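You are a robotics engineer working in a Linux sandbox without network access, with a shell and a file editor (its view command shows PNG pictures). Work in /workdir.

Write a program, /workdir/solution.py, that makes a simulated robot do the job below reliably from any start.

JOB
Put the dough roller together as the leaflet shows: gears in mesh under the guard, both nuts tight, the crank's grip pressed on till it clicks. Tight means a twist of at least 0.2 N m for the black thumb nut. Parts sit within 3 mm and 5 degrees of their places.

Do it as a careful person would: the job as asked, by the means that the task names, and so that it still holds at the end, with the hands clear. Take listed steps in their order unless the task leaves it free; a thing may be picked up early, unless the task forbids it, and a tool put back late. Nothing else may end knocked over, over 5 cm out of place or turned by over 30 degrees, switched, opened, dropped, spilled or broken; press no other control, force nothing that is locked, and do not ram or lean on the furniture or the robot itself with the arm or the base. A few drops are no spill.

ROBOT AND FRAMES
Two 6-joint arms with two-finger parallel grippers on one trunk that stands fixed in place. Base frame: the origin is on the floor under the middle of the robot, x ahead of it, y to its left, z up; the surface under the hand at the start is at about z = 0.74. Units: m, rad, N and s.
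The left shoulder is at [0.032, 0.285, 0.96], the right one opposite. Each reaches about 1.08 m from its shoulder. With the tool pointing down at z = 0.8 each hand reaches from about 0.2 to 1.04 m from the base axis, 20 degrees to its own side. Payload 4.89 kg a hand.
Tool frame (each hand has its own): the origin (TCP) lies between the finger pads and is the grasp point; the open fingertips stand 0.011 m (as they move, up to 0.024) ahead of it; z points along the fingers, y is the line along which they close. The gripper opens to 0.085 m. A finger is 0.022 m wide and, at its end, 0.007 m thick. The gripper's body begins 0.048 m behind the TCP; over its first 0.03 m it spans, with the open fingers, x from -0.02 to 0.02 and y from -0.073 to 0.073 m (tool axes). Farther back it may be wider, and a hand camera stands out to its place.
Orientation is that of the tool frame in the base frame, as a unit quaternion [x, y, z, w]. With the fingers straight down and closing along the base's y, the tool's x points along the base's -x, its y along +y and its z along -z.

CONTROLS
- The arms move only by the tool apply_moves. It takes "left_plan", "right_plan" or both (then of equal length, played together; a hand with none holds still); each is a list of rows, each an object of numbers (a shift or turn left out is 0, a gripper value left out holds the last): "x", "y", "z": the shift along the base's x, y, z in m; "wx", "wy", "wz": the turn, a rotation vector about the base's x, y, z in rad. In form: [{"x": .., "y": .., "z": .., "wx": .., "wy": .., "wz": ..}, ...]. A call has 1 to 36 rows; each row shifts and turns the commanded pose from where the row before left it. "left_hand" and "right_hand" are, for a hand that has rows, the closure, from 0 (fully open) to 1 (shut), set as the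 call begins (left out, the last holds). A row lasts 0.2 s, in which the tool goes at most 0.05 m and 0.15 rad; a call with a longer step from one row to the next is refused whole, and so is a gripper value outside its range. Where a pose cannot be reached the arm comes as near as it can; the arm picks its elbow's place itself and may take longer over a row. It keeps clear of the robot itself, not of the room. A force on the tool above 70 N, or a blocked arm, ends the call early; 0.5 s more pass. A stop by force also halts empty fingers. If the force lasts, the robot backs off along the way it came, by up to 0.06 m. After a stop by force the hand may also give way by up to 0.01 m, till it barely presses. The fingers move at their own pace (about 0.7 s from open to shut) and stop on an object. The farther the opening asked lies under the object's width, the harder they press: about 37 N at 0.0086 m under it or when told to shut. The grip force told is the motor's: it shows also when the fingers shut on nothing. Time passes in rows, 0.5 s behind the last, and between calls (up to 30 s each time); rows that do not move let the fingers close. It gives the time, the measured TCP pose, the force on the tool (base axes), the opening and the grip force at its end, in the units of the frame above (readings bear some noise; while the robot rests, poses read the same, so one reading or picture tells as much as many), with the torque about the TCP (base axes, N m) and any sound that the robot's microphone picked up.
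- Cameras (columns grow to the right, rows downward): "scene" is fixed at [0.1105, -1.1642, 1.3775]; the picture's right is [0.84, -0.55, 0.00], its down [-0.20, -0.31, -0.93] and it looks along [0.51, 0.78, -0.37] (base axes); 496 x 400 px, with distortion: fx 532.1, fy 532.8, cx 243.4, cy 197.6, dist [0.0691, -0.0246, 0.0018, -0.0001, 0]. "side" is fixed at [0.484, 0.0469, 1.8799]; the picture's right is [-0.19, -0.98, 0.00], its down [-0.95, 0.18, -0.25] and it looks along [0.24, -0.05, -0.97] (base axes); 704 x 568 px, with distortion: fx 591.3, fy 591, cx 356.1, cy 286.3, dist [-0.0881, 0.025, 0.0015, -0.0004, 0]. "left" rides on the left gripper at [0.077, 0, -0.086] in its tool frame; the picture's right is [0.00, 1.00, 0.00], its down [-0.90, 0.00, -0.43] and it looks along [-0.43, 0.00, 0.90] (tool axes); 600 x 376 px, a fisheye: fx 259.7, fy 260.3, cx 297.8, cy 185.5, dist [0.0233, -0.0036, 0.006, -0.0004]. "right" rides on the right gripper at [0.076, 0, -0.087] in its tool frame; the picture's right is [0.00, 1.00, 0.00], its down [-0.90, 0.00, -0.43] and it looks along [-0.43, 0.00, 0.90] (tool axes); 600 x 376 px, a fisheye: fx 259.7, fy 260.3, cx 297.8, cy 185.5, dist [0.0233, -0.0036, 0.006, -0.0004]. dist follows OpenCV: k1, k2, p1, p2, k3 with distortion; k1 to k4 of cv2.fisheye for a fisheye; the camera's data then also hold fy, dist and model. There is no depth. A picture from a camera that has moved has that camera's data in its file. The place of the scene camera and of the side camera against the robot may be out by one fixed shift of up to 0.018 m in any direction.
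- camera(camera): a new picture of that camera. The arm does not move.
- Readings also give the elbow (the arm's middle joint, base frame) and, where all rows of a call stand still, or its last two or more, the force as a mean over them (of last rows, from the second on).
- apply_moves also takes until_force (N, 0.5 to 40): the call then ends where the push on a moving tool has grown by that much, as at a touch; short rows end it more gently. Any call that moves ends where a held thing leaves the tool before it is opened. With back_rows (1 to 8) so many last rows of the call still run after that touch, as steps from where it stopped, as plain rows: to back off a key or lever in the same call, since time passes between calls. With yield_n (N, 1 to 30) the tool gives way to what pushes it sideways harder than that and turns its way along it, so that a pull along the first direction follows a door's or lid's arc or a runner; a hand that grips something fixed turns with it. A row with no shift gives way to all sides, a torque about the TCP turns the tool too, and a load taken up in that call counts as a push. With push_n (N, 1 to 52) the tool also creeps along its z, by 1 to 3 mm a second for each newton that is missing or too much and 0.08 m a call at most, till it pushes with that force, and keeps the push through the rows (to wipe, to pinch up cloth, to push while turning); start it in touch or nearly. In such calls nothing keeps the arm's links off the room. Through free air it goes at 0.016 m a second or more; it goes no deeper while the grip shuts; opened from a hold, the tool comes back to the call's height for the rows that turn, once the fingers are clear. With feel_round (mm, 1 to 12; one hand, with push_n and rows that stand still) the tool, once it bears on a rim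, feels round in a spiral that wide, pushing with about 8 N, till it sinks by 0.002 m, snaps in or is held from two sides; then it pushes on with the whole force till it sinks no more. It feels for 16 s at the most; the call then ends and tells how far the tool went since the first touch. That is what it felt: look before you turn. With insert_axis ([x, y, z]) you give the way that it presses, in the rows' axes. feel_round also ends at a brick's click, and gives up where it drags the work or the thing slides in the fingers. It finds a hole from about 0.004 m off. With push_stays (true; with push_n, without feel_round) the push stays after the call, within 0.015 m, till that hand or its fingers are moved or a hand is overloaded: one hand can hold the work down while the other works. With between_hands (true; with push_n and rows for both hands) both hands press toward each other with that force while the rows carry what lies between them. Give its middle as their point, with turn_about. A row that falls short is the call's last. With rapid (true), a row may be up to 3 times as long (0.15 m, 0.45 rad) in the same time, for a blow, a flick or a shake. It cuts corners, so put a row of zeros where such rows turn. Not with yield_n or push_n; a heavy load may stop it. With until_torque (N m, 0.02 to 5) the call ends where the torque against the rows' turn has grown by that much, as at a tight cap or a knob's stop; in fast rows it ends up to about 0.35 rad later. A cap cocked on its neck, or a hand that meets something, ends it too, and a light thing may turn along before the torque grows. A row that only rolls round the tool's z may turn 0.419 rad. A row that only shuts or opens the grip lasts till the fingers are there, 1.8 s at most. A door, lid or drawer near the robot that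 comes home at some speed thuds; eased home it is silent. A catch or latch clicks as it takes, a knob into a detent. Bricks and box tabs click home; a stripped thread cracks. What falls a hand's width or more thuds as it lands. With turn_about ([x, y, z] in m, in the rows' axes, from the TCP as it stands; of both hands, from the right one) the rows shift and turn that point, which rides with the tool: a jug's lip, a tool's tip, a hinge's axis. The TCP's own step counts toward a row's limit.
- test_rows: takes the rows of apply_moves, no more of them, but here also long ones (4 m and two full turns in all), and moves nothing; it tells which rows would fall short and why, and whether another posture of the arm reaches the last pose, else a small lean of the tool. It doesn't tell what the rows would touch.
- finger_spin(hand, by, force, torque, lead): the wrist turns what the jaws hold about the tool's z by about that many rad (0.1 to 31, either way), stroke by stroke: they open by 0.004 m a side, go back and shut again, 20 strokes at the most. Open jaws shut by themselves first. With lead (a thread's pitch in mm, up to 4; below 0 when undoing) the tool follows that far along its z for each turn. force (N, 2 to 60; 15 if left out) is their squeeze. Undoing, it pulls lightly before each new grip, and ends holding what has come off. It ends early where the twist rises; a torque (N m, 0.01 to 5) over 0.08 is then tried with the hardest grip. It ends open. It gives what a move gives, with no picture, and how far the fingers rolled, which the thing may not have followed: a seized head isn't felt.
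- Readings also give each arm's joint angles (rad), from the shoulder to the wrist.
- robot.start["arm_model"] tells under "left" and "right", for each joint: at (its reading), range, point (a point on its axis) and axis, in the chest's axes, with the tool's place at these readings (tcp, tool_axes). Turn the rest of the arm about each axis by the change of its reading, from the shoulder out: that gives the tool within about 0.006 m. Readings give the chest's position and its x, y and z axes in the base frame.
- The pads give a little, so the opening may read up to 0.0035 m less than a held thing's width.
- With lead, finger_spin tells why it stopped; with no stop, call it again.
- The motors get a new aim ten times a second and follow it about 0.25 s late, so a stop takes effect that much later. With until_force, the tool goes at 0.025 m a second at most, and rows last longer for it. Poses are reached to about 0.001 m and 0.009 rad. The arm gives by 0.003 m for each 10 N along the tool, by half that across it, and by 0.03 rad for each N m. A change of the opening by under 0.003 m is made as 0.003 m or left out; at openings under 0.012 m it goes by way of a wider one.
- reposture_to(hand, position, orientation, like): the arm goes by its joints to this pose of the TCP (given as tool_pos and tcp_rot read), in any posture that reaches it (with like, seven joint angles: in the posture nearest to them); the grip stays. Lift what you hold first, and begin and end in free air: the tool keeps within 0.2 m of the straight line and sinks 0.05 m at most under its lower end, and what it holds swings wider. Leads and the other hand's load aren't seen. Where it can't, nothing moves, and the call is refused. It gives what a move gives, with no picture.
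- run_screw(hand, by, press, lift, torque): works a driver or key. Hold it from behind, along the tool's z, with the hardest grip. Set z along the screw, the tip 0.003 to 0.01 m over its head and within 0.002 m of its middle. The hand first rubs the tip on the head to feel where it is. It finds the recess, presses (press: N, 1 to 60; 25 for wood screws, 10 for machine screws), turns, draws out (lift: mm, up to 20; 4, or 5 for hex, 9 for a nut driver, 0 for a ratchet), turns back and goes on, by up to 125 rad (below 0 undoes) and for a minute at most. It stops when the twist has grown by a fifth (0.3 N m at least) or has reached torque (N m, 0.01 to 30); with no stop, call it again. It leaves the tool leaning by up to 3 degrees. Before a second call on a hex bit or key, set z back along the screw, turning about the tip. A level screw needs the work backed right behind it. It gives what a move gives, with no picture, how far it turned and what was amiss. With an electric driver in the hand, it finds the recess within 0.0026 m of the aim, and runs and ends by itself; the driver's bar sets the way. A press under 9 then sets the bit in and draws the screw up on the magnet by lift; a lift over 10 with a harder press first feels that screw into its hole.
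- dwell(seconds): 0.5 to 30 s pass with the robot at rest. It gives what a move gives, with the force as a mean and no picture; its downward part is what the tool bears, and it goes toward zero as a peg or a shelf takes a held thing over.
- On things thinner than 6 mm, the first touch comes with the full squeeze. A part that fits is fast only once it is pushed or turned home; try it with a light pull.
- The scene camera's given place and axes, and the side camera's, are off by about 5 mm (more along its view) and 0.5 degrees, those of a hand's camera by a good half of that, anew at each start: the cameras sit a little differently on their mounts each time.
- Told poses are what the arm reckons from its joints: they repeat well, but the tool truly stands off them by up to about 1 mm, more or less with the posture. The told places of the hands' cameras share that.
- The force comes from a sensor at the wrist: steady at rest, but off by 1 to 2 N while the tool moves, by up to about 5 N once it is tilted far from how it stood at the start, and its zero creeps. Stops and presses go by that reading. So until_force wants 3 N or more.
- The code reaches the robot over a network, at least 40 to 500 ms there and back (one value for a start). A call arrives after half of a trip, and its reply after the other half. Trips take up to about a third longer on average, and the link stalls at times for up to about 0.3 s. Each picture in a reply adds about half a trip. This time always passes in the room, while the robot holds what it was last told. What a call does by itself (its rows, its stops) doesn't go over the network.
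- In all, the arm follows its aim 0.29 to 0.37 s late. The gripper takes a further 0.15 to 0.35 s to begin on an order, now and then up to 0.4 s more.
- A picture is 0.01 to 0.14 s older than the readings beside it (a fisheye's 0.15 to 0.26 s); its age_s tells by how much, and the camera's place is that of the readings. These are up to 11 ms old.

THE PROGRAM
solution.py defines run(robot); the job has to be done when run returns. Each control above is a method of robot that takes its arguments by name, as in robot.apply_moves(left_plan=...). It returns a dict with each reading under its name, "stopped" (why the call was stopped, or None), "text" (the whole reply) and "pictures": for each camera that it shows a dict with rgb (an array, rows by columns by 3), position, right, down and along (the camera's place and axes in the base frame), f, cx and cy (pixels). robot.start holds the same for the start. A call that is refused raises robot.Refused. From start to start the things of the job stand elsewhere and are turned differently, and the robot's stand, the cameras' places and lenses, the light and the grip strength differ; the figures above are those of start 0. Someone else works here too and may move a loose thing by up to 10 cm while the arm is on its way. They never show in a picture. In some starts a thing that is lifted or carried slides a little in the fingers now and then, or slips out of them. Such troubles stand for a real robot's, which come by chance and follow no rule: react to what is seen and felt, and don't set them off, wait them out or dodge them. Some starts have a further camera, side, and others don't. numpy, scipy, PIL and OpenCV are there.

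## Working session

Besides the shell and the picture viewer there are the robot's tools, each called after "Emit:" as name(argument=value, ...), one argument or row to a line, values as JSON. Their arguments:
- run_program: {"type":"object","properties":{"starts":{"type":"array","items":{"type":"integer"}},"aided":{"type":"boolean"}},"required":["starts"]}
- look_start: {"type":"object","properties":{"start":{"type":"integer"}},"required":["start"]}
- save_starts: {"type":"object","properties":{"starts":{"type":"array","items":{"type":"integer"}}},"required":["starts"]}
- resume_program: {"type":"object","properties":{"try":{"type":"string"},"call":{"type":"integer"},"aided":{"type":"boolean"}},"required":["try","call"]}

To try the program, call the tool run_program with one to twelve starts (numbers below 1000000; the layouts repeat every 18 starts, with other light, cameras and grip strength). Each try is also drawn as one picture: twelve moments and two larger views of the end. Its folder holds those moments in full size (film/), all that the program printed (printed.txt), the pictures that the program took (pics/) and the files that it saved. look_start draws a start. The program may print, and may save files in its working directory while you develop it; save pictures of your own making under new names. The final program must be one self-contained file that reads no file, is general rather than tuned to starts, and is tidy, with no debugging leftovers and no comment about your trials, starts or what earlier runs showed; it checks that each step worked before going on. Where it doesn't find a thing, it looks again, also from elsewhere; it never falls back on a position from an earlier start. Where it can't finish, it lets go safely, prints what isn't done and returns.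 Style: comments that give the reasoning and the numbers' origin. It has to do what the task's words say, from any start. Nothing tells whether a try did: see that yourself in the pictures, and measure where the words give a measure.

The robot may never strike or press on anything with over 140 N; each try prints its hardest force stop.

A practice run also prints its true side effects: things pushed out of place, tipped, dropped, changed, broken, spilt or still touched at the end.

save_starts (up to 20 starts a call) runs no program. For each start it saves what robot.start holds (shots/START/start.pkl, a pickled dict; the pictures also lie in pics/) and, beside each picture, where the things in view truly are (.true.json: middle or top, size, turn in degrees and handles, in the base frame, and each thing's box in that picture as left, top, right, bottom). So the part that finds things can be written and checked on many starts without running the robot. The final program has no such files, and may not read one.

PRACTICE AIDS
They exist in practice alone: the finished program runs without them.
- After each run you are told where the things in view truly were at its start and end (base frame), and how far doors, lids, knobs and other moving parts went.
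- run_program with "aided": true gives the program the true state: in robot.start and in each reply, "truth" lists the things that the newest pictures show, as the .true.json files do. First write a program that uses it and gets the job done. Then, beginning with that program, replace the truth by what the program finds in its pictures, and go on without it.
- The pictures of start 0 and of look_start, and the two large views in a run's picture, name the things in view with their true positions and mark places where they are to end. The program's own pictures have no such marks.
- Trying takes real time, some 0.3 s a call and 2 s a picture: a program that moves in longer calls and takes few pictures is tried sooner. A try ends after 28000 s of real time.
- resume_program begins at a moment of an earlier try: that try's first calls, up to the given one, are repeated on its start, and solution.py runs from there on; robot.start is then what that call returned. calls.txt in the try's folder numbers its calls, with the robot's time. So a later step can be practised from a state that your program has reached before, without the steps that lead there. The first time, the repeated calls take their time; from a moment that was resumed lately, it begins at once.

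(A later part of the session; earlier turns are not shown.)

```bash
cd /workdir && cat src/d_* src/e_* src/f_*
```

```text
# ---------------------------------------------------------------------------------------------
# Pictures, and fitting shapes to their edges
# ---------------------------------------------------------------------------------------------

class View:
    """One picture. Its camera is the told one, corrected by the mount that was measured for it."""

    def __init__(self, name, picture, mounts, tool=None, opening=None, known=()):
        """known holds the (shape, pose) items that are known to stand on the table."""
        self.name, self.mounts, self.tool, self.opening, self.known = name, mounts, tool, opening, known
        self.rgb = np.asarray(picture["rgb"])
        axes = np.stack([picture[k] for k in ("right", "down", "along")], 1)
        self.told = pose(Rotation.from_matrix(axes).as_matrix(), picture["position"])
        self.focal = np.array([picture["f"], picture.get("fy", picture["f"])])
        self.centre = np.array([picture["cx"], picture["cy"]])
        self.dist = np.r_[picture.get("dist", ()), np.zeros(5)]
        self.fisheye = picture.get("model") == "fisheye"
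        self.slack = np.eye(4)
        self.smooth = cv2.GaussianBlur(self.rgb.astype(np.float32), (0, 0), 0.7)
        self._colours = {}

    def open_pixels(self):
        """1 where the picture shows the room, 0 where it shows the own hand or the lens's rim."""
        rows, columns = np.indices(self.rgb.shape[:2])
        mask = self.inside(np.dstack([columns, rows])).astype(np.uint8)
        for solid in gripper_shape(self.opening).solids:
            outline = cv2.convexHull(self.project(apply(self.tool, solid.corners)).astype(np.int32))
            cv2.fillConvexPoly(mask, outline, 0)
        return cv2.erode(mask, np.ones((11, 11)))

    def table_colour(self):
        """The commonest of the bright, warm colours below the camera: that of the table's top."""
        x, y = np.meshgrid(*[np.linspace(-0.8, 0.8, 40)] * 2)
        eye, rays = self.camera[:3, 3], np.c_[x.ravel(), y.ravel(), -np.ones(x.size)] + 0.5 * self.camera[:3, 2]
        points = eye + rays * (FLOOR - eye[2]) / rays[:, 2:]
        bare = self.free(points, self.known)
        pixels = self.project(points[bare] if bare.sum() > 30 else points)[None]
        colours = self.sample(self.smooth, pixels)[self.sample(self.open_pixels, pixels, cv2.INTER_NEAREST) > 0]
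        light = colours[:, 1]
        colours = colours[light >= 0.72 * np.percentile(light, 85)]
        warmth = (colours[:, 0] + 8) / (colours[:, 2] + 8)
        return np.median(colours[warmth >= np.percentile(warmth, 85) - 0.1], 0)

    @property
    def worth(self):
        """A picture in which the table is blown out shows little of the pale parts."""
        return 1 - 0.8 * ramp(self.table_colour[1], 235, 253)

    def colour(self, name):
        if name not in self._colours:
            self._colours[name] = (255 * colour_match(name, self.smooth, self.table_colour)).astype(np.uint8)
        return self._colours[name]

    @property
    def camera(self):
        return self.told @ self.mounts[self.name] @ self.slack

    def project(self, points):
        x, y, z = np.moveaxis(apply(inverse(self.camera), points), -1, 0)
        k = self.dist
        if self.fisheye:
            radius = np.hypot(x, y) + 1e-12
            angle = np.arctan2(radius, z)
            a2 = np.minimum(angle, 1.4) ** 2
            scale = angle * (1 + a2 * (k[0] + a2 * (k[1] + a2 * (k[2] + a2 * k[3])))) / radius
            return np.stack([x * scale, y * scale], -1) * self.focal + self.centre
        x, y = x / np.maximum(z, 1e-3), y / np.maximum(z, 1e-3)
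        r2 = np.minimum(x * x + y * y, 1.2)
        scale = 1 + r2 * (k[0] + r2 * (k[1] + r2 * k[4]))
        return np.stack([x * scale + 2 * k[2] * x * y + k[3] * (r2 + 2 * x * x),
                         y * scale + 2 * k[3] * x * y + k[2] * (r2 + 2 * y * y)], -1) * self.focal + self.centre

    def pixels_per_metre(self, point):
        return self.focal[0] / np.linalg.norm(point - self.camera[:3, 3])

    def inside(self, pixels, margin=4):
        height, width = self.rgb.shape[:2]
        u, v = pixels[..., 0], pixels[..., 1]
        good = (u > margin) & (u < width - 1 - margin) & (v > margin) & (v < height - 1 - margin)
        if self.fisheye:  # the lens's image circle just fills the picture's width
            good &= np.linalg.norm(pixels - self.centre, axis=-1) < 0.485 * width - margin
        return good

    def sample(self, image, pixels, how=cv2.INTER_LINEAR):
        pixels = pixels.astype(np.float32)
        return cv2.remap(image, pixels[..., 0], pixels[..., 1], how, borderMode=cv2.BORDER_REPLICATE)

    def free(self, points, others):
        """Whether points show in the picture, past the own gripper and the (shape, pose) others."""
        eye = self.camera[:3, 3]
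        good = self.inside(self.project(points))
        blockers = [(shape, T, 0.3 * MM) for shape, T in others]
        if self.tool is not None:
            blockers.append((gripper_shape(self.opening), self.tool, 1.2 * MM))
        for shape, T, grow in blockers:
            back = inverse(T)
            good[good] = ~shape.hides(apply(back, eye), apply(back, points[good]), grow)
        return good

    def visible_edges(self, shape, T, others=()):
        """The shape's edge samples that show here, with their tangents, in the shape's frame."""
        eye = apply(inverse(T), self.camera[:3, 3])
        points, tangents = shape.outline(eye)
        good = np.abs((unit(points - eye) * tangents).sum(1)) < 0.96
        good[good] = self.free(apply(T, points[good]), others)
        good[good] = ~shape.hides(eye, points[good])
        return points[good], tangents[good]

    def edge_frames(self, points, tangents):
        """Pixels, edge normals, and how far each edge moves along its normal per metre of shift."""
        pixels = self.project(points[:, None] + np.r_[np.zeros((1, 3)), 1e-5 * np.eye(3)])
        rates = (pixels[:, 1:] - pixels[:, :1]) / 1e-5
        along = unit(np.einsum("nk,nkj->nj", tangents, rates))
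        normals = np.c_[-along[:, 1], along[:, 0]]
        return pixels[:, 0], normals, np.einsum("nkj,nj->nk", rates, normals)

    def find_edges(self, pixels, normals, reach):
        """The offset (px) of the likeliest edge along each normal, and its strength from 0 to 1."""
        stride = 0.5
        count = int(np.ceil((reach + 1.5) / stride))
        offsets = np.arange(-count, count + 1) * stride
        line = pixels[:, None] + offsets[:, None] * normals[:, None]
        side = 1.2 * np.c_[normals[:, 1], -normals[:, 0]][:, None]
        left, middle, right = (self.sample(self.smooth, line + s * side, cv2.INTER_CUBIC) for s in (-1, 0, 1))
        profile = (left + middle + right) / 3
        slope = np.linalg.norm(profile[:, 2:] - profile[:, :-2], axis=2)
        sideways = np.linalg.norm(right - left, axis=2)[:, 2:-2] / 2.4
        before, here, after = slope[:, :-2], slope[:, 1:-1], slope[:, 2:]
        # An edge counts where it peaks, stands out of the grain and runs the way the model's does.
        strength = here ** 2 / (here ** 2 + 6.0 ** 2 + (2.5 * sideways) ** 2) * ((here >= before) & (here > after))
        merit = strength * (here + 1e-3) ** 0.3 * np.exp(-0.5 * (offsets[2:-2] / (0.7 * reach)) ** 2)
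        pick = np.arange(len(pixels)), merit.argmax(1)
        bend = np.minimum(before[pick] - 2 * here[pick] + after[pick], -1e-6)
        fine = np.clip(0.5 * (before[pick] - after[pick]) / bend, -0.5, 0.5)
        return offsets[2:-2][pick[1]] + fine * stride, strength[pick]

    def edge_terms(self, T, edges, reach):
        """Least-squares terms of edges at pose T: base-frame points, rates, offsets and weights."""
        points = apply(T, edges[0])
        pixels, normals, rates = self.edge_frames(points, edges[1] @ T[:3, :3].T)
        return (points, rates, *self.find_edges(pixels, normals, reach))


def twist_rows(points, rates, origin):
    return np.c_[rates, np.cross(points - origin, rates)]


def robust_step(rows, offsets, strength, scale, prior, pull):
    """A step that fits the offsets, disregarding those that stay far off (Geman-McClure weights)."""
    step = np.zeros(rows.shape[1])
    for width in (2.0 * scale, 1.4 * scale, scale, scale):
        weight = strength / (1 + ((offsets - rows @ step) / width) ** 2) ** 2
        normal = (rows.T * weight) @ rows + np.diag(prior)
        step = np.linalg.solve(normal, (rows.T * weight) @ offsets + prior * pull)
    return step, normal


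def fit(shape, T, views, others, give, reaches, axes=np.eye(3), pivot=None):
    """The pose near T at which the shape's edges best match the views'.

    give holds how far T may be off along (mm) and about (degrees) the three axes, which pass
    through the shape's middle or a pivot in its frame. reaches holds how far (mm) edges are
    looked for in each round."""
    basis = np.kron(np.eye(2), axes)
    # Neighbouring samples err alike, so each counts as if it were 1.5 px off, not 0.3.
    prior = (1.5 / (np.asarray(give, float) * np.repeat([MM, np.pi / 180], 3))) ** 2
    middle = shift(*(shape.middle if pivot is None else pivot))
    start, seen_at, edges = T @ middle, None, []
    for reach in reaches:
        if seen_at is None or np.abs(apply(T, shape.corners) - apply(seen_at, shape.corners)).max() > 1.5 * MM:
            seen_at, edges = T, [(view, view.visible_edges(shape, T, others)) for view in views]
        origin, terms = (T @ middle)[:3, 3], []
        for view, samples in edges:
            if len(samples[0]):
                pixels = float(np.clip(reach * MM * view.pixels_per_metre(origin), 2, 14))
                points, rates, offsets, strength = view.edge_terms(T, samples, pixels)
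                scale = max(0.5, pixels / 3)
                terms.append(np.c_[twist_rows(points, rates, origin) @ basis, offsets, strength, 0 * offsets + scale])
        if not terms:
            break
        terms = np.concatenate(terms)
        step, _ = robust_step(terms[:, :6], *terms[:, 6:].T, prior, twist_between(T @ middle, start) @ basis)
        T = twisted(T @ middle, basis @ step) @ inverse(middle)
    return T


def edge_support(shape, T, view, others):
    """How well the picture bears out each of the shape's visible edge samples, from 0 to 1, and at which pixel."""
    points, tangents = view.visible_edges(shape, T, others)
    if not len(points):
        return np.zeros(0), np.zeros((0, 2))
    pixels, normals, _ = view.edge_frames(apply(T, points), tangents @ T[:3, :3].T)
    offsets, strength = view.find_edges(pixels, normals, 2.5)
    support = strength / (1 + (offsets / 1.1) ** 4)
    return support, pixels + normals * (offsets * (support > 0.3))[:, None]


# ---------------------------------------------------------------------------------------------
# The parts. All sizes (mm) were measured by fitting these shapes to close-up pictures.
# The frame's origin is on the table midway between the posts; its x runs to the gears' end.
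# ---------------------------------------------------------------------------------------------

BASE_TOP, LEDGE, POST_TOP, STUD_TOP = 14.0, 104.0, 166.0, 186.5
POST_X, STUD_Y = 82.0, 20.0
# Heights at which the fitted parts come to rest.
DRIVE_AXIS, BRONZE_FOOT, TOP_AXIS = 98.1, 104.8, 133.8
KEEPER_FOOT, PLATE_FOOT, NUT_FOOT = 140.8, 166.7, 174.9
# Where the drive roller's hexagon begins, and where the crank's hub comes to rest on it.
SHOULDER, HUB_FACE = -94.0, -95.0
CRANK_THROW, CRANK_THICKNESS, GRIP_LENGTH = 68.0, 9.0, 55.9


def notched(side, seat, top, half_width, chamfer, x0, x1):
    """One side of a shaft's seat: a wall with a chamfered lip and a bevel at its foot."""
    wall = [(6.4, seat), (half_width, seat), (half_width, top), (6.4 + chamfer, top), (6.4, top - chamfer)]
    bevel = [(6.4, seat), (3.0, seat), (6.4, seat + 3.4)]
    return [prism([(side * y, z) for y, z in section], x0, x1, "x") for section in (wall, bevel)]


def frame_shape():
    solids = [prism(rounded(-97.8, 129.8, -94.9, 94.9, 11.5), 0, BASE_TOP + 0.1),
              box(98.6, 113.6, -23.9, 23.9, BASE_TOP + 0.1, 28.3),
              box(118.9, 124.2, -20, 20, BASE_TOP + 0.1, 28.3)]
    for s in (1, -1):
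        x0, x1 = s * 75.4, s * 88.6
        solids += [box(x0, x1, -27.85, 27.85, BASE_TOP + 0.1, 91.3),
                   lathe([(POST_TOP, 3), (STUD_TOP - 1, 3), (STUD_TOP, 2)], (s * POST_X, -s * STUD_Y), creases=(2,))]
        for t in (1, -1):
            prong = [(12.1, LEDGE), (27.85, LEDGE), (27.85, POST_TOP), (14.1, POST_TOP), (12.1, POST_TOP - 2)]
            solids += [prism([(t * y, z) for y, z in prong], x0, x1, "x"),
                       lathe([(BASE_TOP, 4.9), (26, 4.9), (29, 3.1)], (s * 45, t * 60), creases=(0, 1)),
                       *notched(t, 91.3, LEDGE, 27.85, 2, x0, x1)]
    return Shape(solids, step=3)


def hexagon():
    """The drive roller's end, 10 mm across its flats, up to the chamfer at its tip."""
    corner = np.arange(6) * np.pi / 3
    return prism(5.8 * np.c_[np.cos(corner), np.sin(corner)], -113.5, SHOULDER, "x")


def roller_shape(drive):
    """Along x as in the frame. A tooth points along z; so does a flat of the drive roller's hexagon."""
    solids = [lathe([(-71.6, 15.9), (-70.7, 16.9), (70.7, 16.9), (71.6, 15.9)], axis="x", creases=(1, 2)),
              lathe([(71.6, 6), (96.9, 6)], axis="x"),
              lathe([(SHOULDER if drive else -92.3, 6), (-71.6, 6)], axis="x"),
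              lathe([(96.9, 14), (106.9, 14)], axis="x", creases=())]
    solids += [hexagon()] * drive
    tooth = np.array([(13.5, -2.6), (17, -2.3), (20.2, -0.7), (20.2, 0.7), (17, 2.3), (13.5, 2.6)])
    solids += [prism(tooth @ turn(EZ, 30 * k)[:2, :2], 96.9, 106.9, "x") for k in range(12)]
    return Shape(solids, step=2.5)


def block_shape(height, seat=None):
    solids = [box(-10.45, 10.45, -11.25, 11.25, 0, seat or height)]
    for t in (1, -1):
        solids += [box(s * 7.55, s * 10.45, t * 11.25, t * 17.15, 0, height) for s in (1, -1)]
        if seat:
            solids += notched(t, seat, height, 11.25, 2.6, -10.45, 10.45)
    return Shape(solids, step=1.5)


def guard_shape():
    """Open below and toward -x."""
    return Shape([box(7.5, 10.5, -27.4, 27.4, 0, 146), box(-10.5, 7.5, -24.4, 24.4, 143, 146),
                  box(-10.5, 7.5, 24.4, 27.4, 0, 146), box(-10.5, 7.5, -27.4, -24.4, 0, 146)], step=3)


def plate_shape():
    return Shape([prism(rounded(-91.9, 91.9, -28, 28, 4), 0, 8)],
                 [ring(radius, z, (s * POST_X, -s * STUD_Y)) for s in (1, -1) for z, radius in ((8, 3.4), (0, 4.5))],
                 step=2.5)


def nut_shape():
    return Shape([lathe([(5, 12.95), (14.4, 12.95)]), lathe([(0, 7.8), (5, 7.8)], creases=(0,))],
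                 [ring(3.5, 14.4), ring(4.0, 0)], step=1.5)


def dough_table_shape():
    return Shape([box(-64.9, 64.9, -26, 26, 0, 3), box(-64.9, 64.9, -26, 26, 95.5, 98.5),
                  box(64.9, 68.9, -26, 26, 0, 116), box(-68.9, -64.9, -26, 26, 0, 116)],
                 [ring(5.4, z, (s * 45, 0)) for s in (1, -1) for z in (0, 3)], step=3)


def crank_shape():
    """The hub's socket opens toward -z; the arm runs along x."""
    return Shape([lathe([(0, 11.95), (21.8, 11.95), (22.6, 11.15)], creases=(0, 1)),
                  box(10, 61.5, -7, 7, 0, 8.8), lathe([(0, 9), (8.8, 9)], (CRANK_THROW, 0)),
                  lathe([(8.8, 4), (38.7, 4), (39.7, 3)], (CRANK_THROW, 0), creases=(0, 2))], step=1.5)


def grip_shape():
    """The bore opens toward -z."""
    return Shape([lathe([(0, 8.95), (32, 11.45), (49.8, 11.45), (GRIP_LENGTH, 7.85)])], [ring(4.3, 0)], step=1.5)


def rack_shape():
    """The board under the rollers, which lie along its x."""
    chocks = [box(x - 5, x + 5, y - 20, y + 20, 8, 17) for x in (-50, 50) for y in (-36, 36)]
    return Shape([box(-75, 75, -65, 65, 0, 8)] + chocks, step=5)


def plate_board_shape():
    """The board under the top plate, with two battens, and a holder at its +x end."""
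    battens = [box(x - 6, x + 6, -27, 27, 8, 15.5) for x in (-105, 15)]
    return Shape([box(-150, 150, -33, 33, 0, 8), box(97, 127, -23, 23, 8, 28)] + battens, step=5)


def on_leaflet(y, z, behind=0.0):
    """A point of the card, which leans back along +x by 30 degrees."""
    return (z - 5) * np.tan(np.radians(30)) + behind, y, z


def leaflet_shape():
    """The card on its foot. It is cut into strips, so that boxes fit it closely."""
    def strip(low, high):
        section = [on_leaflet(0, z, behind)[::2] for behind, z in ((0, low), (3, low), (3, high), (0, high))]
        return prism(section, -210, 210, "y")
    heights = np.linspace(5, 265, 9)
    return Shape([*map(strip, heights, heights[1:]), box(0, 193, -210, 210, 0, 5)], step=12)


# Where the leaflet's pictures show the frame's blue base, as (y, z).
LEAFLET_BLUES = [(160, 180), (82, 178), (0, 178), (-80, 178), (-160, 178), (160, 100), (82, 100), (0, 100),
                 (-82, 100), (-183, 118), (130, 45), (-165, 25), (-165, 63)]


class Kind:
    """A sort of thing: its shape, its colours, the ways it can lie, and its symmetries."""

    def __init__(self, name, shape, colour, clarity, downs=(-EZ,), turns=(np.eye(4),), perch=None, gold_from=None):
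        """clarity is the quality that judge() usually gives the real thing; downs holds the directions
        that can point down; perch is the height (mm) at which it lies on its board."""
        self.name, self.shape, self.clarity, self.turns = name, shape, clarity, np.array(turns)
        # Poses on a level surface, with the middle over the origin; the usual one comes first.
        self.rests = [self._resting(unit(down)) for down in downs]
        self.first_rest = self.rests[0] if perch is None else shift(*(-shape.middle[:2]), perch * MM)
        inner = self._inner_points()
        golden = inner[:, 0] > (np.inf if gold_from is None else gold_from * MM)
        self.patches = [(colour, inner[~golden])] + [("gold", inner[golden])] * bool(golden.any())
        self.grasps, self.widths, self.grasp_costs = np.zeros((0, 4, 4)), np.zeros(0), np.zeros(0)
        self.spheres = self._cover()

    def _resting(self, down):
        tilt = turn(unit(np.cross(down, -EZ)) if down[2] < 0.99 else EX, np.degrees(np.arccos(-down[2])))
        x, y, _ = apply(tilt, self.shape.middle)
        return shift(-x, -y, -apply(tilt, self.shape.corners)[:, 2].min()) @ tilt

    def footing(self, T):
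        """The height of the surface that the thing would rest on at T."""
        return apply(T, self.shape.corners)[:, 2].min()

    def nearest_turn(self, T, like):
        """T under the symmetry that brings it nearest to the other pose."""
        poses = T @ self.turns
        return poses[np.einsum("nij,ij->n", poses[:, :3, :3], like[:3, :3]).argmax()]

    def misfit(self, A, B):
        """Distance (m) and angle (degrees) between two poses; a round part's spin does not count."""
        middle = shift(*self.shape.middle)
        distance, angle = gap_between(self.nearest_turn(A, B) @ middle, B @ middle)
        if len(self.turns) > 4:
            axis = unit(twist_between(*self.turns[:2])[3:])
            angle = np.degrees(np.arccos(min(1, (A[:3, :3] @ axis) @ (B[:3, :3] @ axis))))
        return distance, angle

    def alike(self, A, B):
        distance, angle = gap_between(self.nearest_turn(A, B), B)
        return distance < 6 * MM and angle < 20

    def _inner_points(self):
        """Points spread through the solids: wherever they are seen from, they show the surface."""
        random = np.random.default_rng(0)
        total = sum(np.prod(half) for _, half in self.shape.boxes)
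        points = np.concatenate([middle + half * random.uniform(-0.8, 0.8, (int(150 * np.prod(half) / total), 3))
                                 for middle, half in self.shape.boxes])
        return points[self.shape.distance(points) < 0]

    def _cover(self):
        """Small spheres over the surface, by which a carried thing is kept clear of the others."""
        points = np.r_[self.shape.corners, self.shape.edges[:, :3], self.shape.outline(np.ones(3))[0]]
        cell = max(0.008, self.shape.radius / 6)
        points = points[np.unique(np.round(points / cell), axis=0, return_index=True)[1]]
        return np.c_[points, np.full(len(points), 2 * MM)]

    def pinch(self, point, across, width, bites, toward=-EZ, leans=range(-180, 180, 15), cost=0.0):
        """Adds the grasps that close across the given direction on a point (mm), with the fingertips
        each of the bites (mm) past it, leaning every way that leaves the hand clear of the part."""
        body = Obstacles([(self.shape, np.eye(4))], room=False)
        spheres = hand_spheres((width + 10) * MM)
        for lean, bite, side in itertools.product(leans, bites, (1, -1)):
            z = apply(turn(across, lean), toward)
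            tcp = np.array(point) * MM + z * (bite * MM - finger_lead(width * MM))
            grasp = pose(axes_from(z, side * np.array(across)), tcp)
            if body.clearance(placed(grasp, spheres)) > 0.5 * MM or self.name.endswith("roller"):
                self.grasps = np.r_[self.grasps, [grasp]]
                self.widths = np.r_[self.widths, width * MM]
                self.grasp_costs = np.r_[self.grasp_costs, cost + 0.12 * (max(bites) - bite)]


def spun(axis, count):
    return [turn(axis, 360 * k / count) for k in range(count)]


class Kinds:
    """All kinds. Grasp widths are the measured sizes; bites keep the fingertips off the neighbours."""

    def __init__(self):
        sides = (-EZ, EX, EY, EZ)
        self.frame = Kind("frame", frame_shape(), "blue", 0.6)
        self.leaflet = Kind("leaflet", leaflet_shape(), "pale", 0.35)
        self.leaflet.patches.append(("blue", MM * np.array([on_leaflet(y, z) for y, z in LEAFLET_BLUES])))
        self.rack = Kind("rollers' rack", rack_shape(), "wood", 0.4)
        self.board = Kind("plate's board", plate_board_shape(), "wood", 0.4)
        # On the table a roller lies on its gear and its body's far end, at a slope of 0.9 degrees.
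        lying = [(-0.016, 0, -1)]
        self.drive = Kind("drive roller", roller_shape(True), "pale", 0.4, lying, spun(EX, 6), 28.8, gold_from=96)
        self.top = Kind("top roller", roller_shape(False), "pale", 0.4, lying, spun(EX, 12), 28.8, gold_from=96)
        self.bronze = Kind("bronze block", block_shape(35.4, 22.8), "gold", 0.48, sides, spun(EZ, 2))
        self.keeper = Kind("keeper", block_shape(25), "dark", 0.5, sides[:3],
                           spun(EZ, 2) + [shift(z=25 * MM) @ turn(axis, 180) for axis in (EX, EY)])
        self.guard = Kind("guard", guard_shape(), "red", 0.68, (-EZ, -EX, EX, EY, -EY))
        self.plate = Kind("top plate", plate_shape(), "pale", 0.72, turns=spun(EZ, 2), perch=15.5)
        self.nut = Kind("thumb nut", nut_shape(), "dark", 0.72, (-EZ, EZ, EX), spun(EZ, 24))
        self.table = Kind("dough table", dough_table_shape(), "pale", 0.56, (-EZ, EY, EZ, EX), spun(EZ, 2))
        self.crank = Kind("crank", crank_shape(), "pale", 0.56, (-EZ, (0.044, 1, 0), (0.044, -1, 0)))
        # The grip lies on its cone, whose flank slopes by 2.5 in 32.
        self.grip = Kind("crank grip", grip_shape(), "brown", 0.7, ((32, 0, -2.5), -EZ, EZ), spun(EZ, 24))
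        self._add_grasps()
        # The loose parts and their numbers, the plainest first: each one found is ruled out for the next.
        # Both rollers are looked for as the short one.
        self.stock = [(self.guard, 1), (self.plate, 1), (self.top, 2), (self.table, 2), (self.bronze, 2),
                      (self.grip, 1), (self.nut, 2), (self.keeper, 2), (self.crank, 1)]
        self.fixtures = self.frame, self.leaflet, self.rack, self.board

    def _add_grasps(self):
        for s in (1, -1):
            self.frame.pinch((s * POST_X, s * STUD_Y, 150), EX, 13.2, [14], leans=range(-40, 41, 10))
        for roller, roll in itertools.product((self.drive, self.top), np.arange(-30, 31, 7.5)):
            # The gear draws the centre of mass about 12 mm toward its end.
            roller.pinch((12, 0, 0), turn(EX, roll)[:3, 1], 33.8, [9], -turn(EX, roll)[:3, 2], range(-45, 46, 15))
        for block, height in ((self.bronze, 35.4), (self.keeper, 25)):
            block.pinch((0, 0, height - 6), EX, 20.9, [1, 3, 6, 10], leans=range(-60, 61, 15))
            block.pinch((0, 0, height / 2), EX, 20.9, [3, 8], cost=1)
            block.pinch((0, 0, height / 2), EY, 34.3, [0, 5], cost=1)
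        self.guard.pinch((0, 0, 134), EY, 54.8, [0, 6, 12], leans=range(-90, 91, 15))
        self.guard.pinch((0, 0, 80), EY, 54.8, [2, 6], cost=1)
        self.guard.pinch((0, 0, 134), EX, 21, [6, 12], leans=range(-90, 91, 15), cost=2)
        self.plate.pinch((0, 0, 4), EY, 56, [0, 2.5, 5, 8], leans=range(-45, 46, 15))
        self.nut.pinch((0, 0, 9.7), EY, 25.9, [0, 2.5, 5])
        for x in (-66.9, 66.9):
            self.table.pinch((x, 0, 108), EX, 4, [2, 5, 8], leans=range(-45, 46, 15))
            for y in (-17, 17):
                self.table.pinch((x, y, 60), EX, 4, [8], cost=2)
        self.crank.pinch((0, 0, 13), EY, 23.9, [1, 4, 8, 11], leans=range(-60, 61, 15))
        self.crank.pinch((CRANK_THROW, 0, 28), EX, 8, [1, 5], cost=2)
        self.grip.pinch((0, 0, 38), EY, 22.9, [3, 6, 9])
```

```bash
cd /workdir && cat src/g_* src/h_* src/j_* 
```

```text
# ---------------------------------------------------------------------------------------------
# The arms' geometry, and what they would hit. These functions take stacks of poses or joints.
# ---------------------------------------------------------------------------------------------

# Link lengths and the right arm's base as robot.start["arm_model"] gives them. The left arm is
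# the right one's mirror image. Joints are counted without the dummy third reading.
UPPER_ARM, FOREARM, WRIST_SIDE, WRIST_DROP, HAND_LENGTH = 0.425, 0.392, 0.134, 0.100, 0.242
ARM_BASE = np.array([0.06, -0.42, 0.96])
MIRROR = {"left": np.diag([1.0, -1, 1, 1]), "right": np.eye(4)}
# Inside the true ranges by a margin, and clear of the straight elbow and the straight wrist,
# where small tool moves take large joint moves.
JOINT_LOW = np.array([-1.6, -1.4, 0.2, -1.05, 0.3, -2.98])
JOINT_HIGH = np.array([1.9, 1.8, 2.75, 4.6, np.pi - 0.3, 2.98])
# The hand camera's nominal place: 76 mm to the side, 86 mm back, pitched by 25.5 degrees.
CAMERA_ON_TOOL = shift(0.076, 0, -0.086) @ turn(EY, -25.5) @ turn(EZ, 90)
FULL_OPENING = 0.085
DOWN = turn(EY, 180)


def dot(a, b):
    return (a * b).sum(-1, keepdims=True)


def arm_plane(heading):
    """The level directions along and across the plane in which the arm folds."""
    return np.cos(heading) * EX + np.sin(heading) * EY, np.cos(heading) * EY - np.sin(heading) * EX


def arm_points(hand, q):
    """The tool's pose, and the shoulder, elbow and wrist points of the links' centre lines."""
    heading, shoulder, fold, wrist_pitch, bend, roll = np.split(np.asarray(q), 6, -1)
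    out, side = arm_plane(heading)
    pitch = shoulder + fold - wrist_pitch
    elbow = ARM_BASE + UPPER_ARM * (np.sin(shoulder) * out + np.cos(shoulder) * EZ)
    wrist = elbow + FOREARM * (np.sin(shoulder + fold) * out + np.cos(shoulder + fold) * EZ)
    drop, below = np.cos(pitch) * out - np.sin(pitch) * EZ, -np.sin(pitch) * out - np.cos(pitch) * EZ
    centre = wrist + WRIST_SIDE * side + WRIST_DROP * drop
    z = np.cos(bend) * side + np.sin(bend) * below
    across = np.sin(bend) * side - np.cos(bend) * below
    x, y = np.sin(roll) * across - np.cos(roll) * drop, np.cos(roll) * across + np.sin(roll) * drop
    tool = np.zeros((*heading.shape[:-1], 4, 4))
    tool[..., :3, :], tool[..., 3, 3] = np.stack([x, y, z, centre + HAND_LENGTH * z], -1), 1
    points = np.stack([ARM_BASE + 0.138 * side, elbow + 0.138 * side, elbow, wrist, wrist - 0.02 * side,
                       wrist + WRIST_SIDE * side - 0.02 * drop, centre], -2)
    return MIRROR[hand] @ tool @ MIRROR[hand], apply(MIRROR[hand], points)


def tool_at(hand, q):
    return arm_points(hand, q)[0]


def joints_for(hand, tool):
    """The joints that put the tool there, elbow up and wrist as at the start; NaN if too far."""
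    T = MIRROR[hand] @ tool @ MIRROR[hand]
    x, z = T[..., :3, 0], T[..., :3, 2]
    centre = T[..., :3, 3] - HAND_LENGTH * z - ARM_BASE
    with np.errstate(invalid="ignore"):
        span = np.hypot(centre[..., :1], centre[..., 1:2])
        heading = np.arctan2(centre[..., 1:2], centre[..., :1]) - np.arcsin(WRIST_SIDE / span)
        out, side = arm_plane(heading)
        pitch = np.arctan2(-dot(z, out), -z[..., 2:])
        drop, below = np.cos(pitch) * out - np.sin(pitch) * EZ, -np.sin(pitch) * out - np.cos(pitch) * EZ
        wrist = centre - WRIST_DROP * drop
        r, h = dot(wrist, out), wrist[..., 2:]
        fold = np.arccos((r * r + h * h - UPPER_ARM ** 2 - FOREARM ** 2) / (2 * UPPER_ARM * FOREARM))
    shoulder = np.arctan2(r, h) - np.arctan2(FOREARM * np.sin(fold), UPPER_ARM + FOREARM * np.cos(fold))
    bend = np.arccos(np.clip(dot(z, side), -1, 1))
    roll = np.arctan2(dot(x, np.sin(bend) * side - np.cos(bend) * below), -dot(x, drop))
    return np.concatenate([heading, shoulder, fold, shoulder + fold - pitch, bend, roll], -1)


def strain(q):
    """0 for a comfortable posture, growing toward the joints' limits, infinite beyond them."""
    room = np.nan_to_num(np.minimum(q - JOINT_LOW, JOINT_HIGH - q), nan=-1.0)
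    return np.where(room.min(-1) > 0, (np.maximum(0, 1 - room / 0.4) ** 2).sum(-1), np.inf)


@functools.lru_cache
def hand_spheres(opening):
    """Last wrist link, camera, the box opposite it and the gripper as spheres (x, y, z, radius) in the tool frame."""
    inner, tip = opening / MM / 2, finger_lead(opening) / MM
    rows = [(0, 0, z, 42) for z in range(-115, -250, -30)]
    rows += [(82, 0, -98, 26), (58, 0, -118, 15), (0, 0, -80, 20)]
    rows += [(-44, y, z, 15) for y in (-8, 8) for z in (-100, -118)]
    for s in (1, -1):
        rows += [(x, s * (inner + 3.7), z, 3.7) for x in (-7.3, 0, 7.3)
                 for z in np.linspace(tip - 33.8, tip - 3.7, 5)]
        rows += [(x, s * (inner + y), tip - 0.5, 0.5) for x in (-10.5, 10.5) for y in (0.5, 6.5)]
        rows += [(0, s * (inner + 9), tip - back, 6) for back in (25, 35)]
        rows += [(x, s * (inner + y), tip - back, 7.5) for x in (-6.5, 6.5) for y, back in ((16, 46), (25.5, 51))]
        rows += [(x, s * (13 + t * (inner - 5.5)), -77.5 + t * (tip + 33), 6.5)
                 for x in (-13, 0, 13) for t in np.linspace(0, 1, 5)]
        rows += [(0, s * (55 + inner / 6), -64 - inner * 0.56, 14), (0, s * 35, -85, 20),
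                 (0, s * (40 + inner * 0.6), -55 - inner * 0.2, 13)]
    return np.array(rows, float) * MM


def placed(T, spheres):
    centres = spheres[:, :3] @ np.swapaxes(T[..., :3, :3], -1, -2) + T[..., None, :3, 3]
    return np.concatenate([centres, np.broadcast_to(spheres[:, 3:], (*centres.shape[:-1], 1))], -1)


def link_spheres(points):
    """The arm's links as spheres, a few mm stouter than they look in the pictures."""
    links = [(0, 1, 0.065, 7), (2, 3, 0.05, 9), (4, 5, 0.046, 4), (5, 6, 0.046, 4)]
    centres = np.concatenate([np.linspace(points[..., a, :], points[..., b, :], count, axis=-2)
                              for a, b, _, count in links], -2)
    radii = np.concatenate([np.full((count, 1), radius) for _, _, radius, count in links])
    return np.concatenate([centres, np.broadcast_to(radii, (*centres.shape[:-1], 1))], -1)


def stout_spheres(hand, q):
    """A whole arm with its open hand, without the fingers' fine detail."""
    tool, points = arm_points(hand, q)
    return np.concatenate([link_spheres(points), placed(tool, STOUT_HAND)], -2)


def sphere_gap(a, b):
    apart = np.linalg.norm(a[..., :, None, :3] - b[..., None, :, :3], axis=-1)
    return (apart - a[..., :, None, 3] - b[..., None, :, 3]).min()


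STOUT_HAND = np.r_[[row for row in hand_spheres(0.05) if row[3] > 0.012], [(0, 0, -0.015, 0.04)]]


class Obstacles:
    """The table's plane, the boxes round the solids of (shape, pose) items, and the robot itself."""

    # The robot keeps clear of itself and would stop short of a pose that comes nearer than this.
    ARM_GAP = 0.02
    # Its bench and its trunk, as large as test_rows makes them out to be.
    BODY = Shape([box(-300, 170, -600, 600, 0, 810), box(-250, 150, -90, 90, 810, 1500)], step=500)
    # Clearances are told up to this much.
    RANGE = 0.06

    def __init__(self, items, other_arm=None, room=True):
        """With room false, the items are all that there is."""
        self.floor, self.other_arm = FLOOR if room else -np.inf, other_arm
        frames, halves = [], []
        for shape, T in items + [(self.BODY, np.eye(4))] * room:
            frames += [T @ shift(*middle) for middle, _ in shape.boxes]
            halves += [half for _, half in shape.boxes]
        frames, self.halves = np.array(frames, np.float32), np.array(halves, np.float32)
        self.axes, self.middles = frames[:, :3, :3], frames[:, :3, 3]
        self.extents = np.einsum("bij,bj->bi", np.abs(self.axes), self.halves)

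    def clearance(self, spheres):
        spheres = spheres.reshape(-1, 4).astype(np.float32)
        centres, radii = spheres[:, :3], spheres[:, 3]
        gap = min(self.RANGE, (centres[:, 2] - radii).min() - self.floor)
        low, high = (centres - radii[:, None]).min(0), (centres + radii[:, None]).max(0)
        near = ((self.middles + self.extents > low - gap) & (self.middles - self.extents < high + gap)).all(1)
        if gap > 0 and near.any():
            axes = self.axes[near]
            offsets = centres @ np.concatenate(axes, 1) - np.einsum("bi,bij->bj", self.middles[near], axes).ravel()
            squares = np.maximum(np.abs(offsets) - self.halves[near].ravel(), 0) ** 2
            distances = np.sqrt((squares[:, 0::3] + squares[:, 1::3] + squares[:, 2::3]).min(1))
            gap = min(gap, (distances - radii).min())
        return gap

    def arm_clearance(self, hand, q):
        """The same for the links, which also have to spare the other arm and their own hand."""
        if not np.isfinite(strain(q)).all():
            return -1.0
        tool, points = arm_points(hand, q)
        links, stout = link_spheres(points), placed(tool, STOUT_HAND)
        gap = min(self.clearance(links), sphere_gap(links[..., :12, :], stout) - self.ARM_GAP)
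        if self.other_arm is not None:
            gap = min(gap, sphere_gap(np.concatenate([links, stout], -2), self.other_arm) - self.ARM_GAP)
        return gap


# ---------------------------------------------------------------------------------------------
# Talking to the robot
# ---------------------------------------------------------------------------------------------

class Arms:
    """Moves the hands through absolute poses, and keeps the latest readings."""

    ROWS_PER_CALL = 36

    def __init__(self, robot):
        self.robot, self.reading = robot, robot.start
        self.aim = {hand: self.tool(hand) for hand in HANDS}
        self.sounds = []
        # How each camera sits on its hand as told (a mean, as single readings are rounded),
        # and the correction to that, which calibrate() measures.
        self.told_mounts = {hand: [] for hand in HANDS}
        self.mounts = {hand: np.eye(4) for hand in HANDS}

    def tool(self, hand):
        return pose(Rotation.from_quat(self.reading[hand + "_tcp_rot"]).as_matrix(), self.reading[hand + "_tool_pos"])

    def joints(self, hand):
        q = joints_for(hand, self.tool(hand))
        return q if np.isfinite(q).all() else np.delete(self.reading[hand + "_joint angles"], 2)

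    def opening(self, hand):
        return self.reading[hand + "_grip_width"]

    def force(self, hand):
        return np.array(self.reading[hand + "_wrist_force"])

    def call(self, control, hands, **arguments):
        """Runs a control that moves these hands; tells why it stopped, or None."""
        try:
            self.reading = getattr(self.robot, control)(**arguments)
        except self.robot.Refused as refusal:
            raise Setback(f"the robot refused: {refusal}") from refusal
        if self.reading.get("heard"):
            self.sounds.append(str(self.reading["heard"]))
        for hand in hands:
            # A stop, and any control that steers by itself, leaves the aim at the measured pose.
            if self.reading["stopped"] or control != "apply_moves":
                self.aim[hand] = self.tool(hand)
        return self.reading["stopped"]

    def follow(self, paths, rest=2, **options):
        """Plays a list of poses for each hand, then rests so many rows, as the arm runs late."""
        paths = {hand: [*path, *[path[-1]] * rest] for hand, path in paths.items()}
        for first in range(0, max(map(len, paths.values())), self.ROWS_PER_CALL):
            plans, ends = {}, {}
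            for hand, path in paths.items():
                part = [self.aim[hand], *path[first:first + self.ROWS_PER_CALL]]
                plans[hand + "_plan"] = [dict(zip(("x", "y", "z", "wx", "wy", "wz"), map(float, twist_between(a, b))))
                                         for a, b in zip(part, part[1:])]
                ends[hand] = part[-1]
            stopped = self.call("apply_moves", paths, **plans, **options)
            if stopped:
                return stopped
            self.aim.update(ends)
        return None

    def slide(self, hand, goal, step=0.025, **options):
        return self.follow({hand: line_between(self.aim[hand], goal, step)}, **options)

    def settle(self, hand, goal, lever=0.0):
        """Reaches goal as exactly as the arm can, for a point that far ahead of the TCP.

        The arm ignores errors under 1 mm and 0.009 rad, but follows a larger step well. So the
        goal is approached from just beyond those bounds, and what is still missing is added."""
        aside = goal @ shift(z=-3 * MM) @ turn(EZ, 1.5)
        for _ in range(3):
            stopped = self.follow({hand: [*line_between(self.aim[hand], aside, 0.02), goal]})
            if stopped:
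                return stopped
            miss = twist_between(goal, self.tool(hand))
            if np.linalg.norm(miss[:3] + np.cross(miss[3:], lever * goal[:3, 2])) < 0.45 * MM:
                break
            self.aim[hand] = self.tool(hand)
        return None

    def open_to(self, hand, width):
        """Sets the opening, and waits for the fingers, which may begin up to 0.75 s late."""
        if abs(width - self.opening(hand)) > 3 * MM:
            closure = float(np.clip(1 - width / FULL_OPENING, 0, 1))
            self.follow({hand: [self.aim[hand]]}, rest=4, **{hand + "_hand": closure})

    def look(self, hand, known):
        picture = self.robot.camera(camera=hand)["pictures"][hand]
        view = View(hand, picture, self.mounts, opening=self.opening(hand), known=known)
        self.told_mounts[hand].append(twist_between(CAMERA_ON_TOOL, inverse(self.tool(hand)) @ view.told))
        view.tool = view.told @ inverse(twisted(CAMERA_ON_TOOL, np.median(self.told_mounts[hand], 0)))
        return view


# ---------------------------------------------------------------------------------------------
# What is where
# ---------------------------------------------------------------------------------------------

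class Thing:
    def __init__(self, kind, T, quality=1.0, lead=0.0):
        """quality and lead are what refine() made of the views that showed it."""
        self.kind, self.pose, self.quality, self.lead = kind, T, quality, lead
        # Its pose in the frame's axes, once it has been fitted.
        self.seat = None
        # Whether it has fallen, and so may lie askew.
        self.fallen = False

    @property
    def middle(self):
        return apply(self.pose, self.kind.shape.middle)


class World:
    """The things on the table, as last seen."""

    # Where things are looked for, from (x, y) to (x, y): a little more than the arms can reach.
    AREA = (0.15, -0.8), (1.25, 0.85)

    def __init__(self):
        self.kinds, self.things = Kinds(), []
        # Until the leaflet, the tallest thing, is found, it may be anywhere beyond the shoulders.
        self.unseen = [(Shape([box(290, 1300, -1000, 1000, 0, 275)], step=500), shift(z=FLOOR))]
        # The lines (normal and offset) round that part of the table on which things were seen to stand.
        self.bounds = None

    def all(self, kind):
        return [thing for thing in self.things if thing.kind is kind]

    @property
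    def frame(self):
        return self.all(self.kinds.frame)[0]

    @property
    def fitted(self):
        return [thing for thing in self.things if thing.seat is not None]

    @property
    def loose(self):
        return [thing for thing in self.things if thing.seat is None and thing.kind not in self.kinds.fixtures]

    def items(self, *without):
        return [(thing.kind.shape, thing.pose) for thing in self.things if thing not in without]

    def move(self, thing, T):
        """Notes a new pose; the frame takes along what is fitted to it."""
        thing.pose = T
        if thing.kind is self.kinds.frame:
            for part in self.fitted:
                part.pose = T @ part.seat
        elif thing.seat is not None:
            thing.seat = inverse(self.frame.pose) @ T

    def mark_bounds(self):
        corners = np.concatenate([apply(T, shape.corners) for shape, T in self.items()])
        self.bounds = ConvexHull(corners[:, :2]).equations

    def inland(self, points):
        """How far points lie within the bounds."""
        return -(points[..., :2] @ self.bounds[:, :2].T + self.bounds[:, 2]).max(-1)

    def ground(self, points, without):
        """The height over the table of the frame's base or the board that lies at each point, else 0."""
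        heights = np.zeros(len(points))
        for thing in self.things:
            if thing.kind in (self.kinds.frame, self.kinds.rack, self.kinds.board) and thing not in without:
                middle, half = thing.kind.shape.boxes[0]
                heights[(np.abs(apply(inverse(thing.pose), points) - middle) < half)[:, :2].all(1)] = 2 * half[2]
        return heights

    def dropped(self, thing):
        """The pose at which a thing would first meet something if it sank straight down."""
        points, others = apply(thing.pose, thing.kind.spheres[:, :3]), self.items(thing)
        for down in np.arange(2 * MM, 1, 2 * MM):
            sunk = points - down * EZ
            # Fits are tight, so a graze does not count.
            if min([sunk[:, 2].min() - FLOOR] + [shape.distance(apply(inverse(T), sunk)).min()
                                                 for shape, T in others]) < -1.5 * MM:
                break
        return moved(thing.pose, (2 * MM - down) * EZ)

    def search(self, kind, overhead, rests, count, without=(), hints=(), fallen=False):
        """Things of this kind that are not yet known, as the views show them, the best first."""
        others, off, tilts = self.items(*without), 12 if kind.shape.radius > 0.2 else 8, [np.zeros(3)]
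        if fallen:
            # What has fallen may lie on other things, up to the top plate's height, or lean on them.
            rests = [shift(z=lift) @ rest for lift in (0, 0.012, 0.024) for rest in rests]
            tilts += [min(0.45, 0.014 / kind.shape.radius) * axis for axis in (EX, -EX, EY, -EY)]

        def supported(points, rest):
            return points + EZ * self.ground(points, without)[:, None] * (kind.footing(rest) < MM)

        def free(points):
            gaps = [shape.distance(apply(inverse(T), points)) for shape, T in others]
            return np.min(gaps + [np.ones(len(points))], 0) > 0.3 * np.ptp(kind.shape.corners, axis=0).min()

        proposals = [(score, pose(T[:3, :3], supported(T[None, :3, 3], rest)[0])) for rest in rests
                     for score, T in overhead.proposals(kind, rest, count, lambda at: free(supported(at, rest)))]
        proposals = sorted(proposals, key=lambda found: -found[0])[:count]
        proposals += [(proposals[0][0] if proposals else 1.0, T) for T in hints]
        ranked, middle = [], shift(*kind.shape.middle)
        for score, T in proposals:
            views = best_views(kind, T, overhead.views, others, 5)
            for tilt in tilts:
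                start = twisted(T @ middle, np.r_[0, 0, 0, tilt]) @ inverse(middle)
                thing = Thing(kind, *refine(kind, start, views, others, off, rests, 6 if fallen else 0.15))
                ranked.append((thing.quality * np.sqrt(score), thing))
        things = []
        for _, thing in sorted(ranked, key=lambda pair: -pair[0]):
            if all(np.linalg.norm(thing.middle - better.middle) > 0.02 for better in things):
                things.append(thing)
        return things
```

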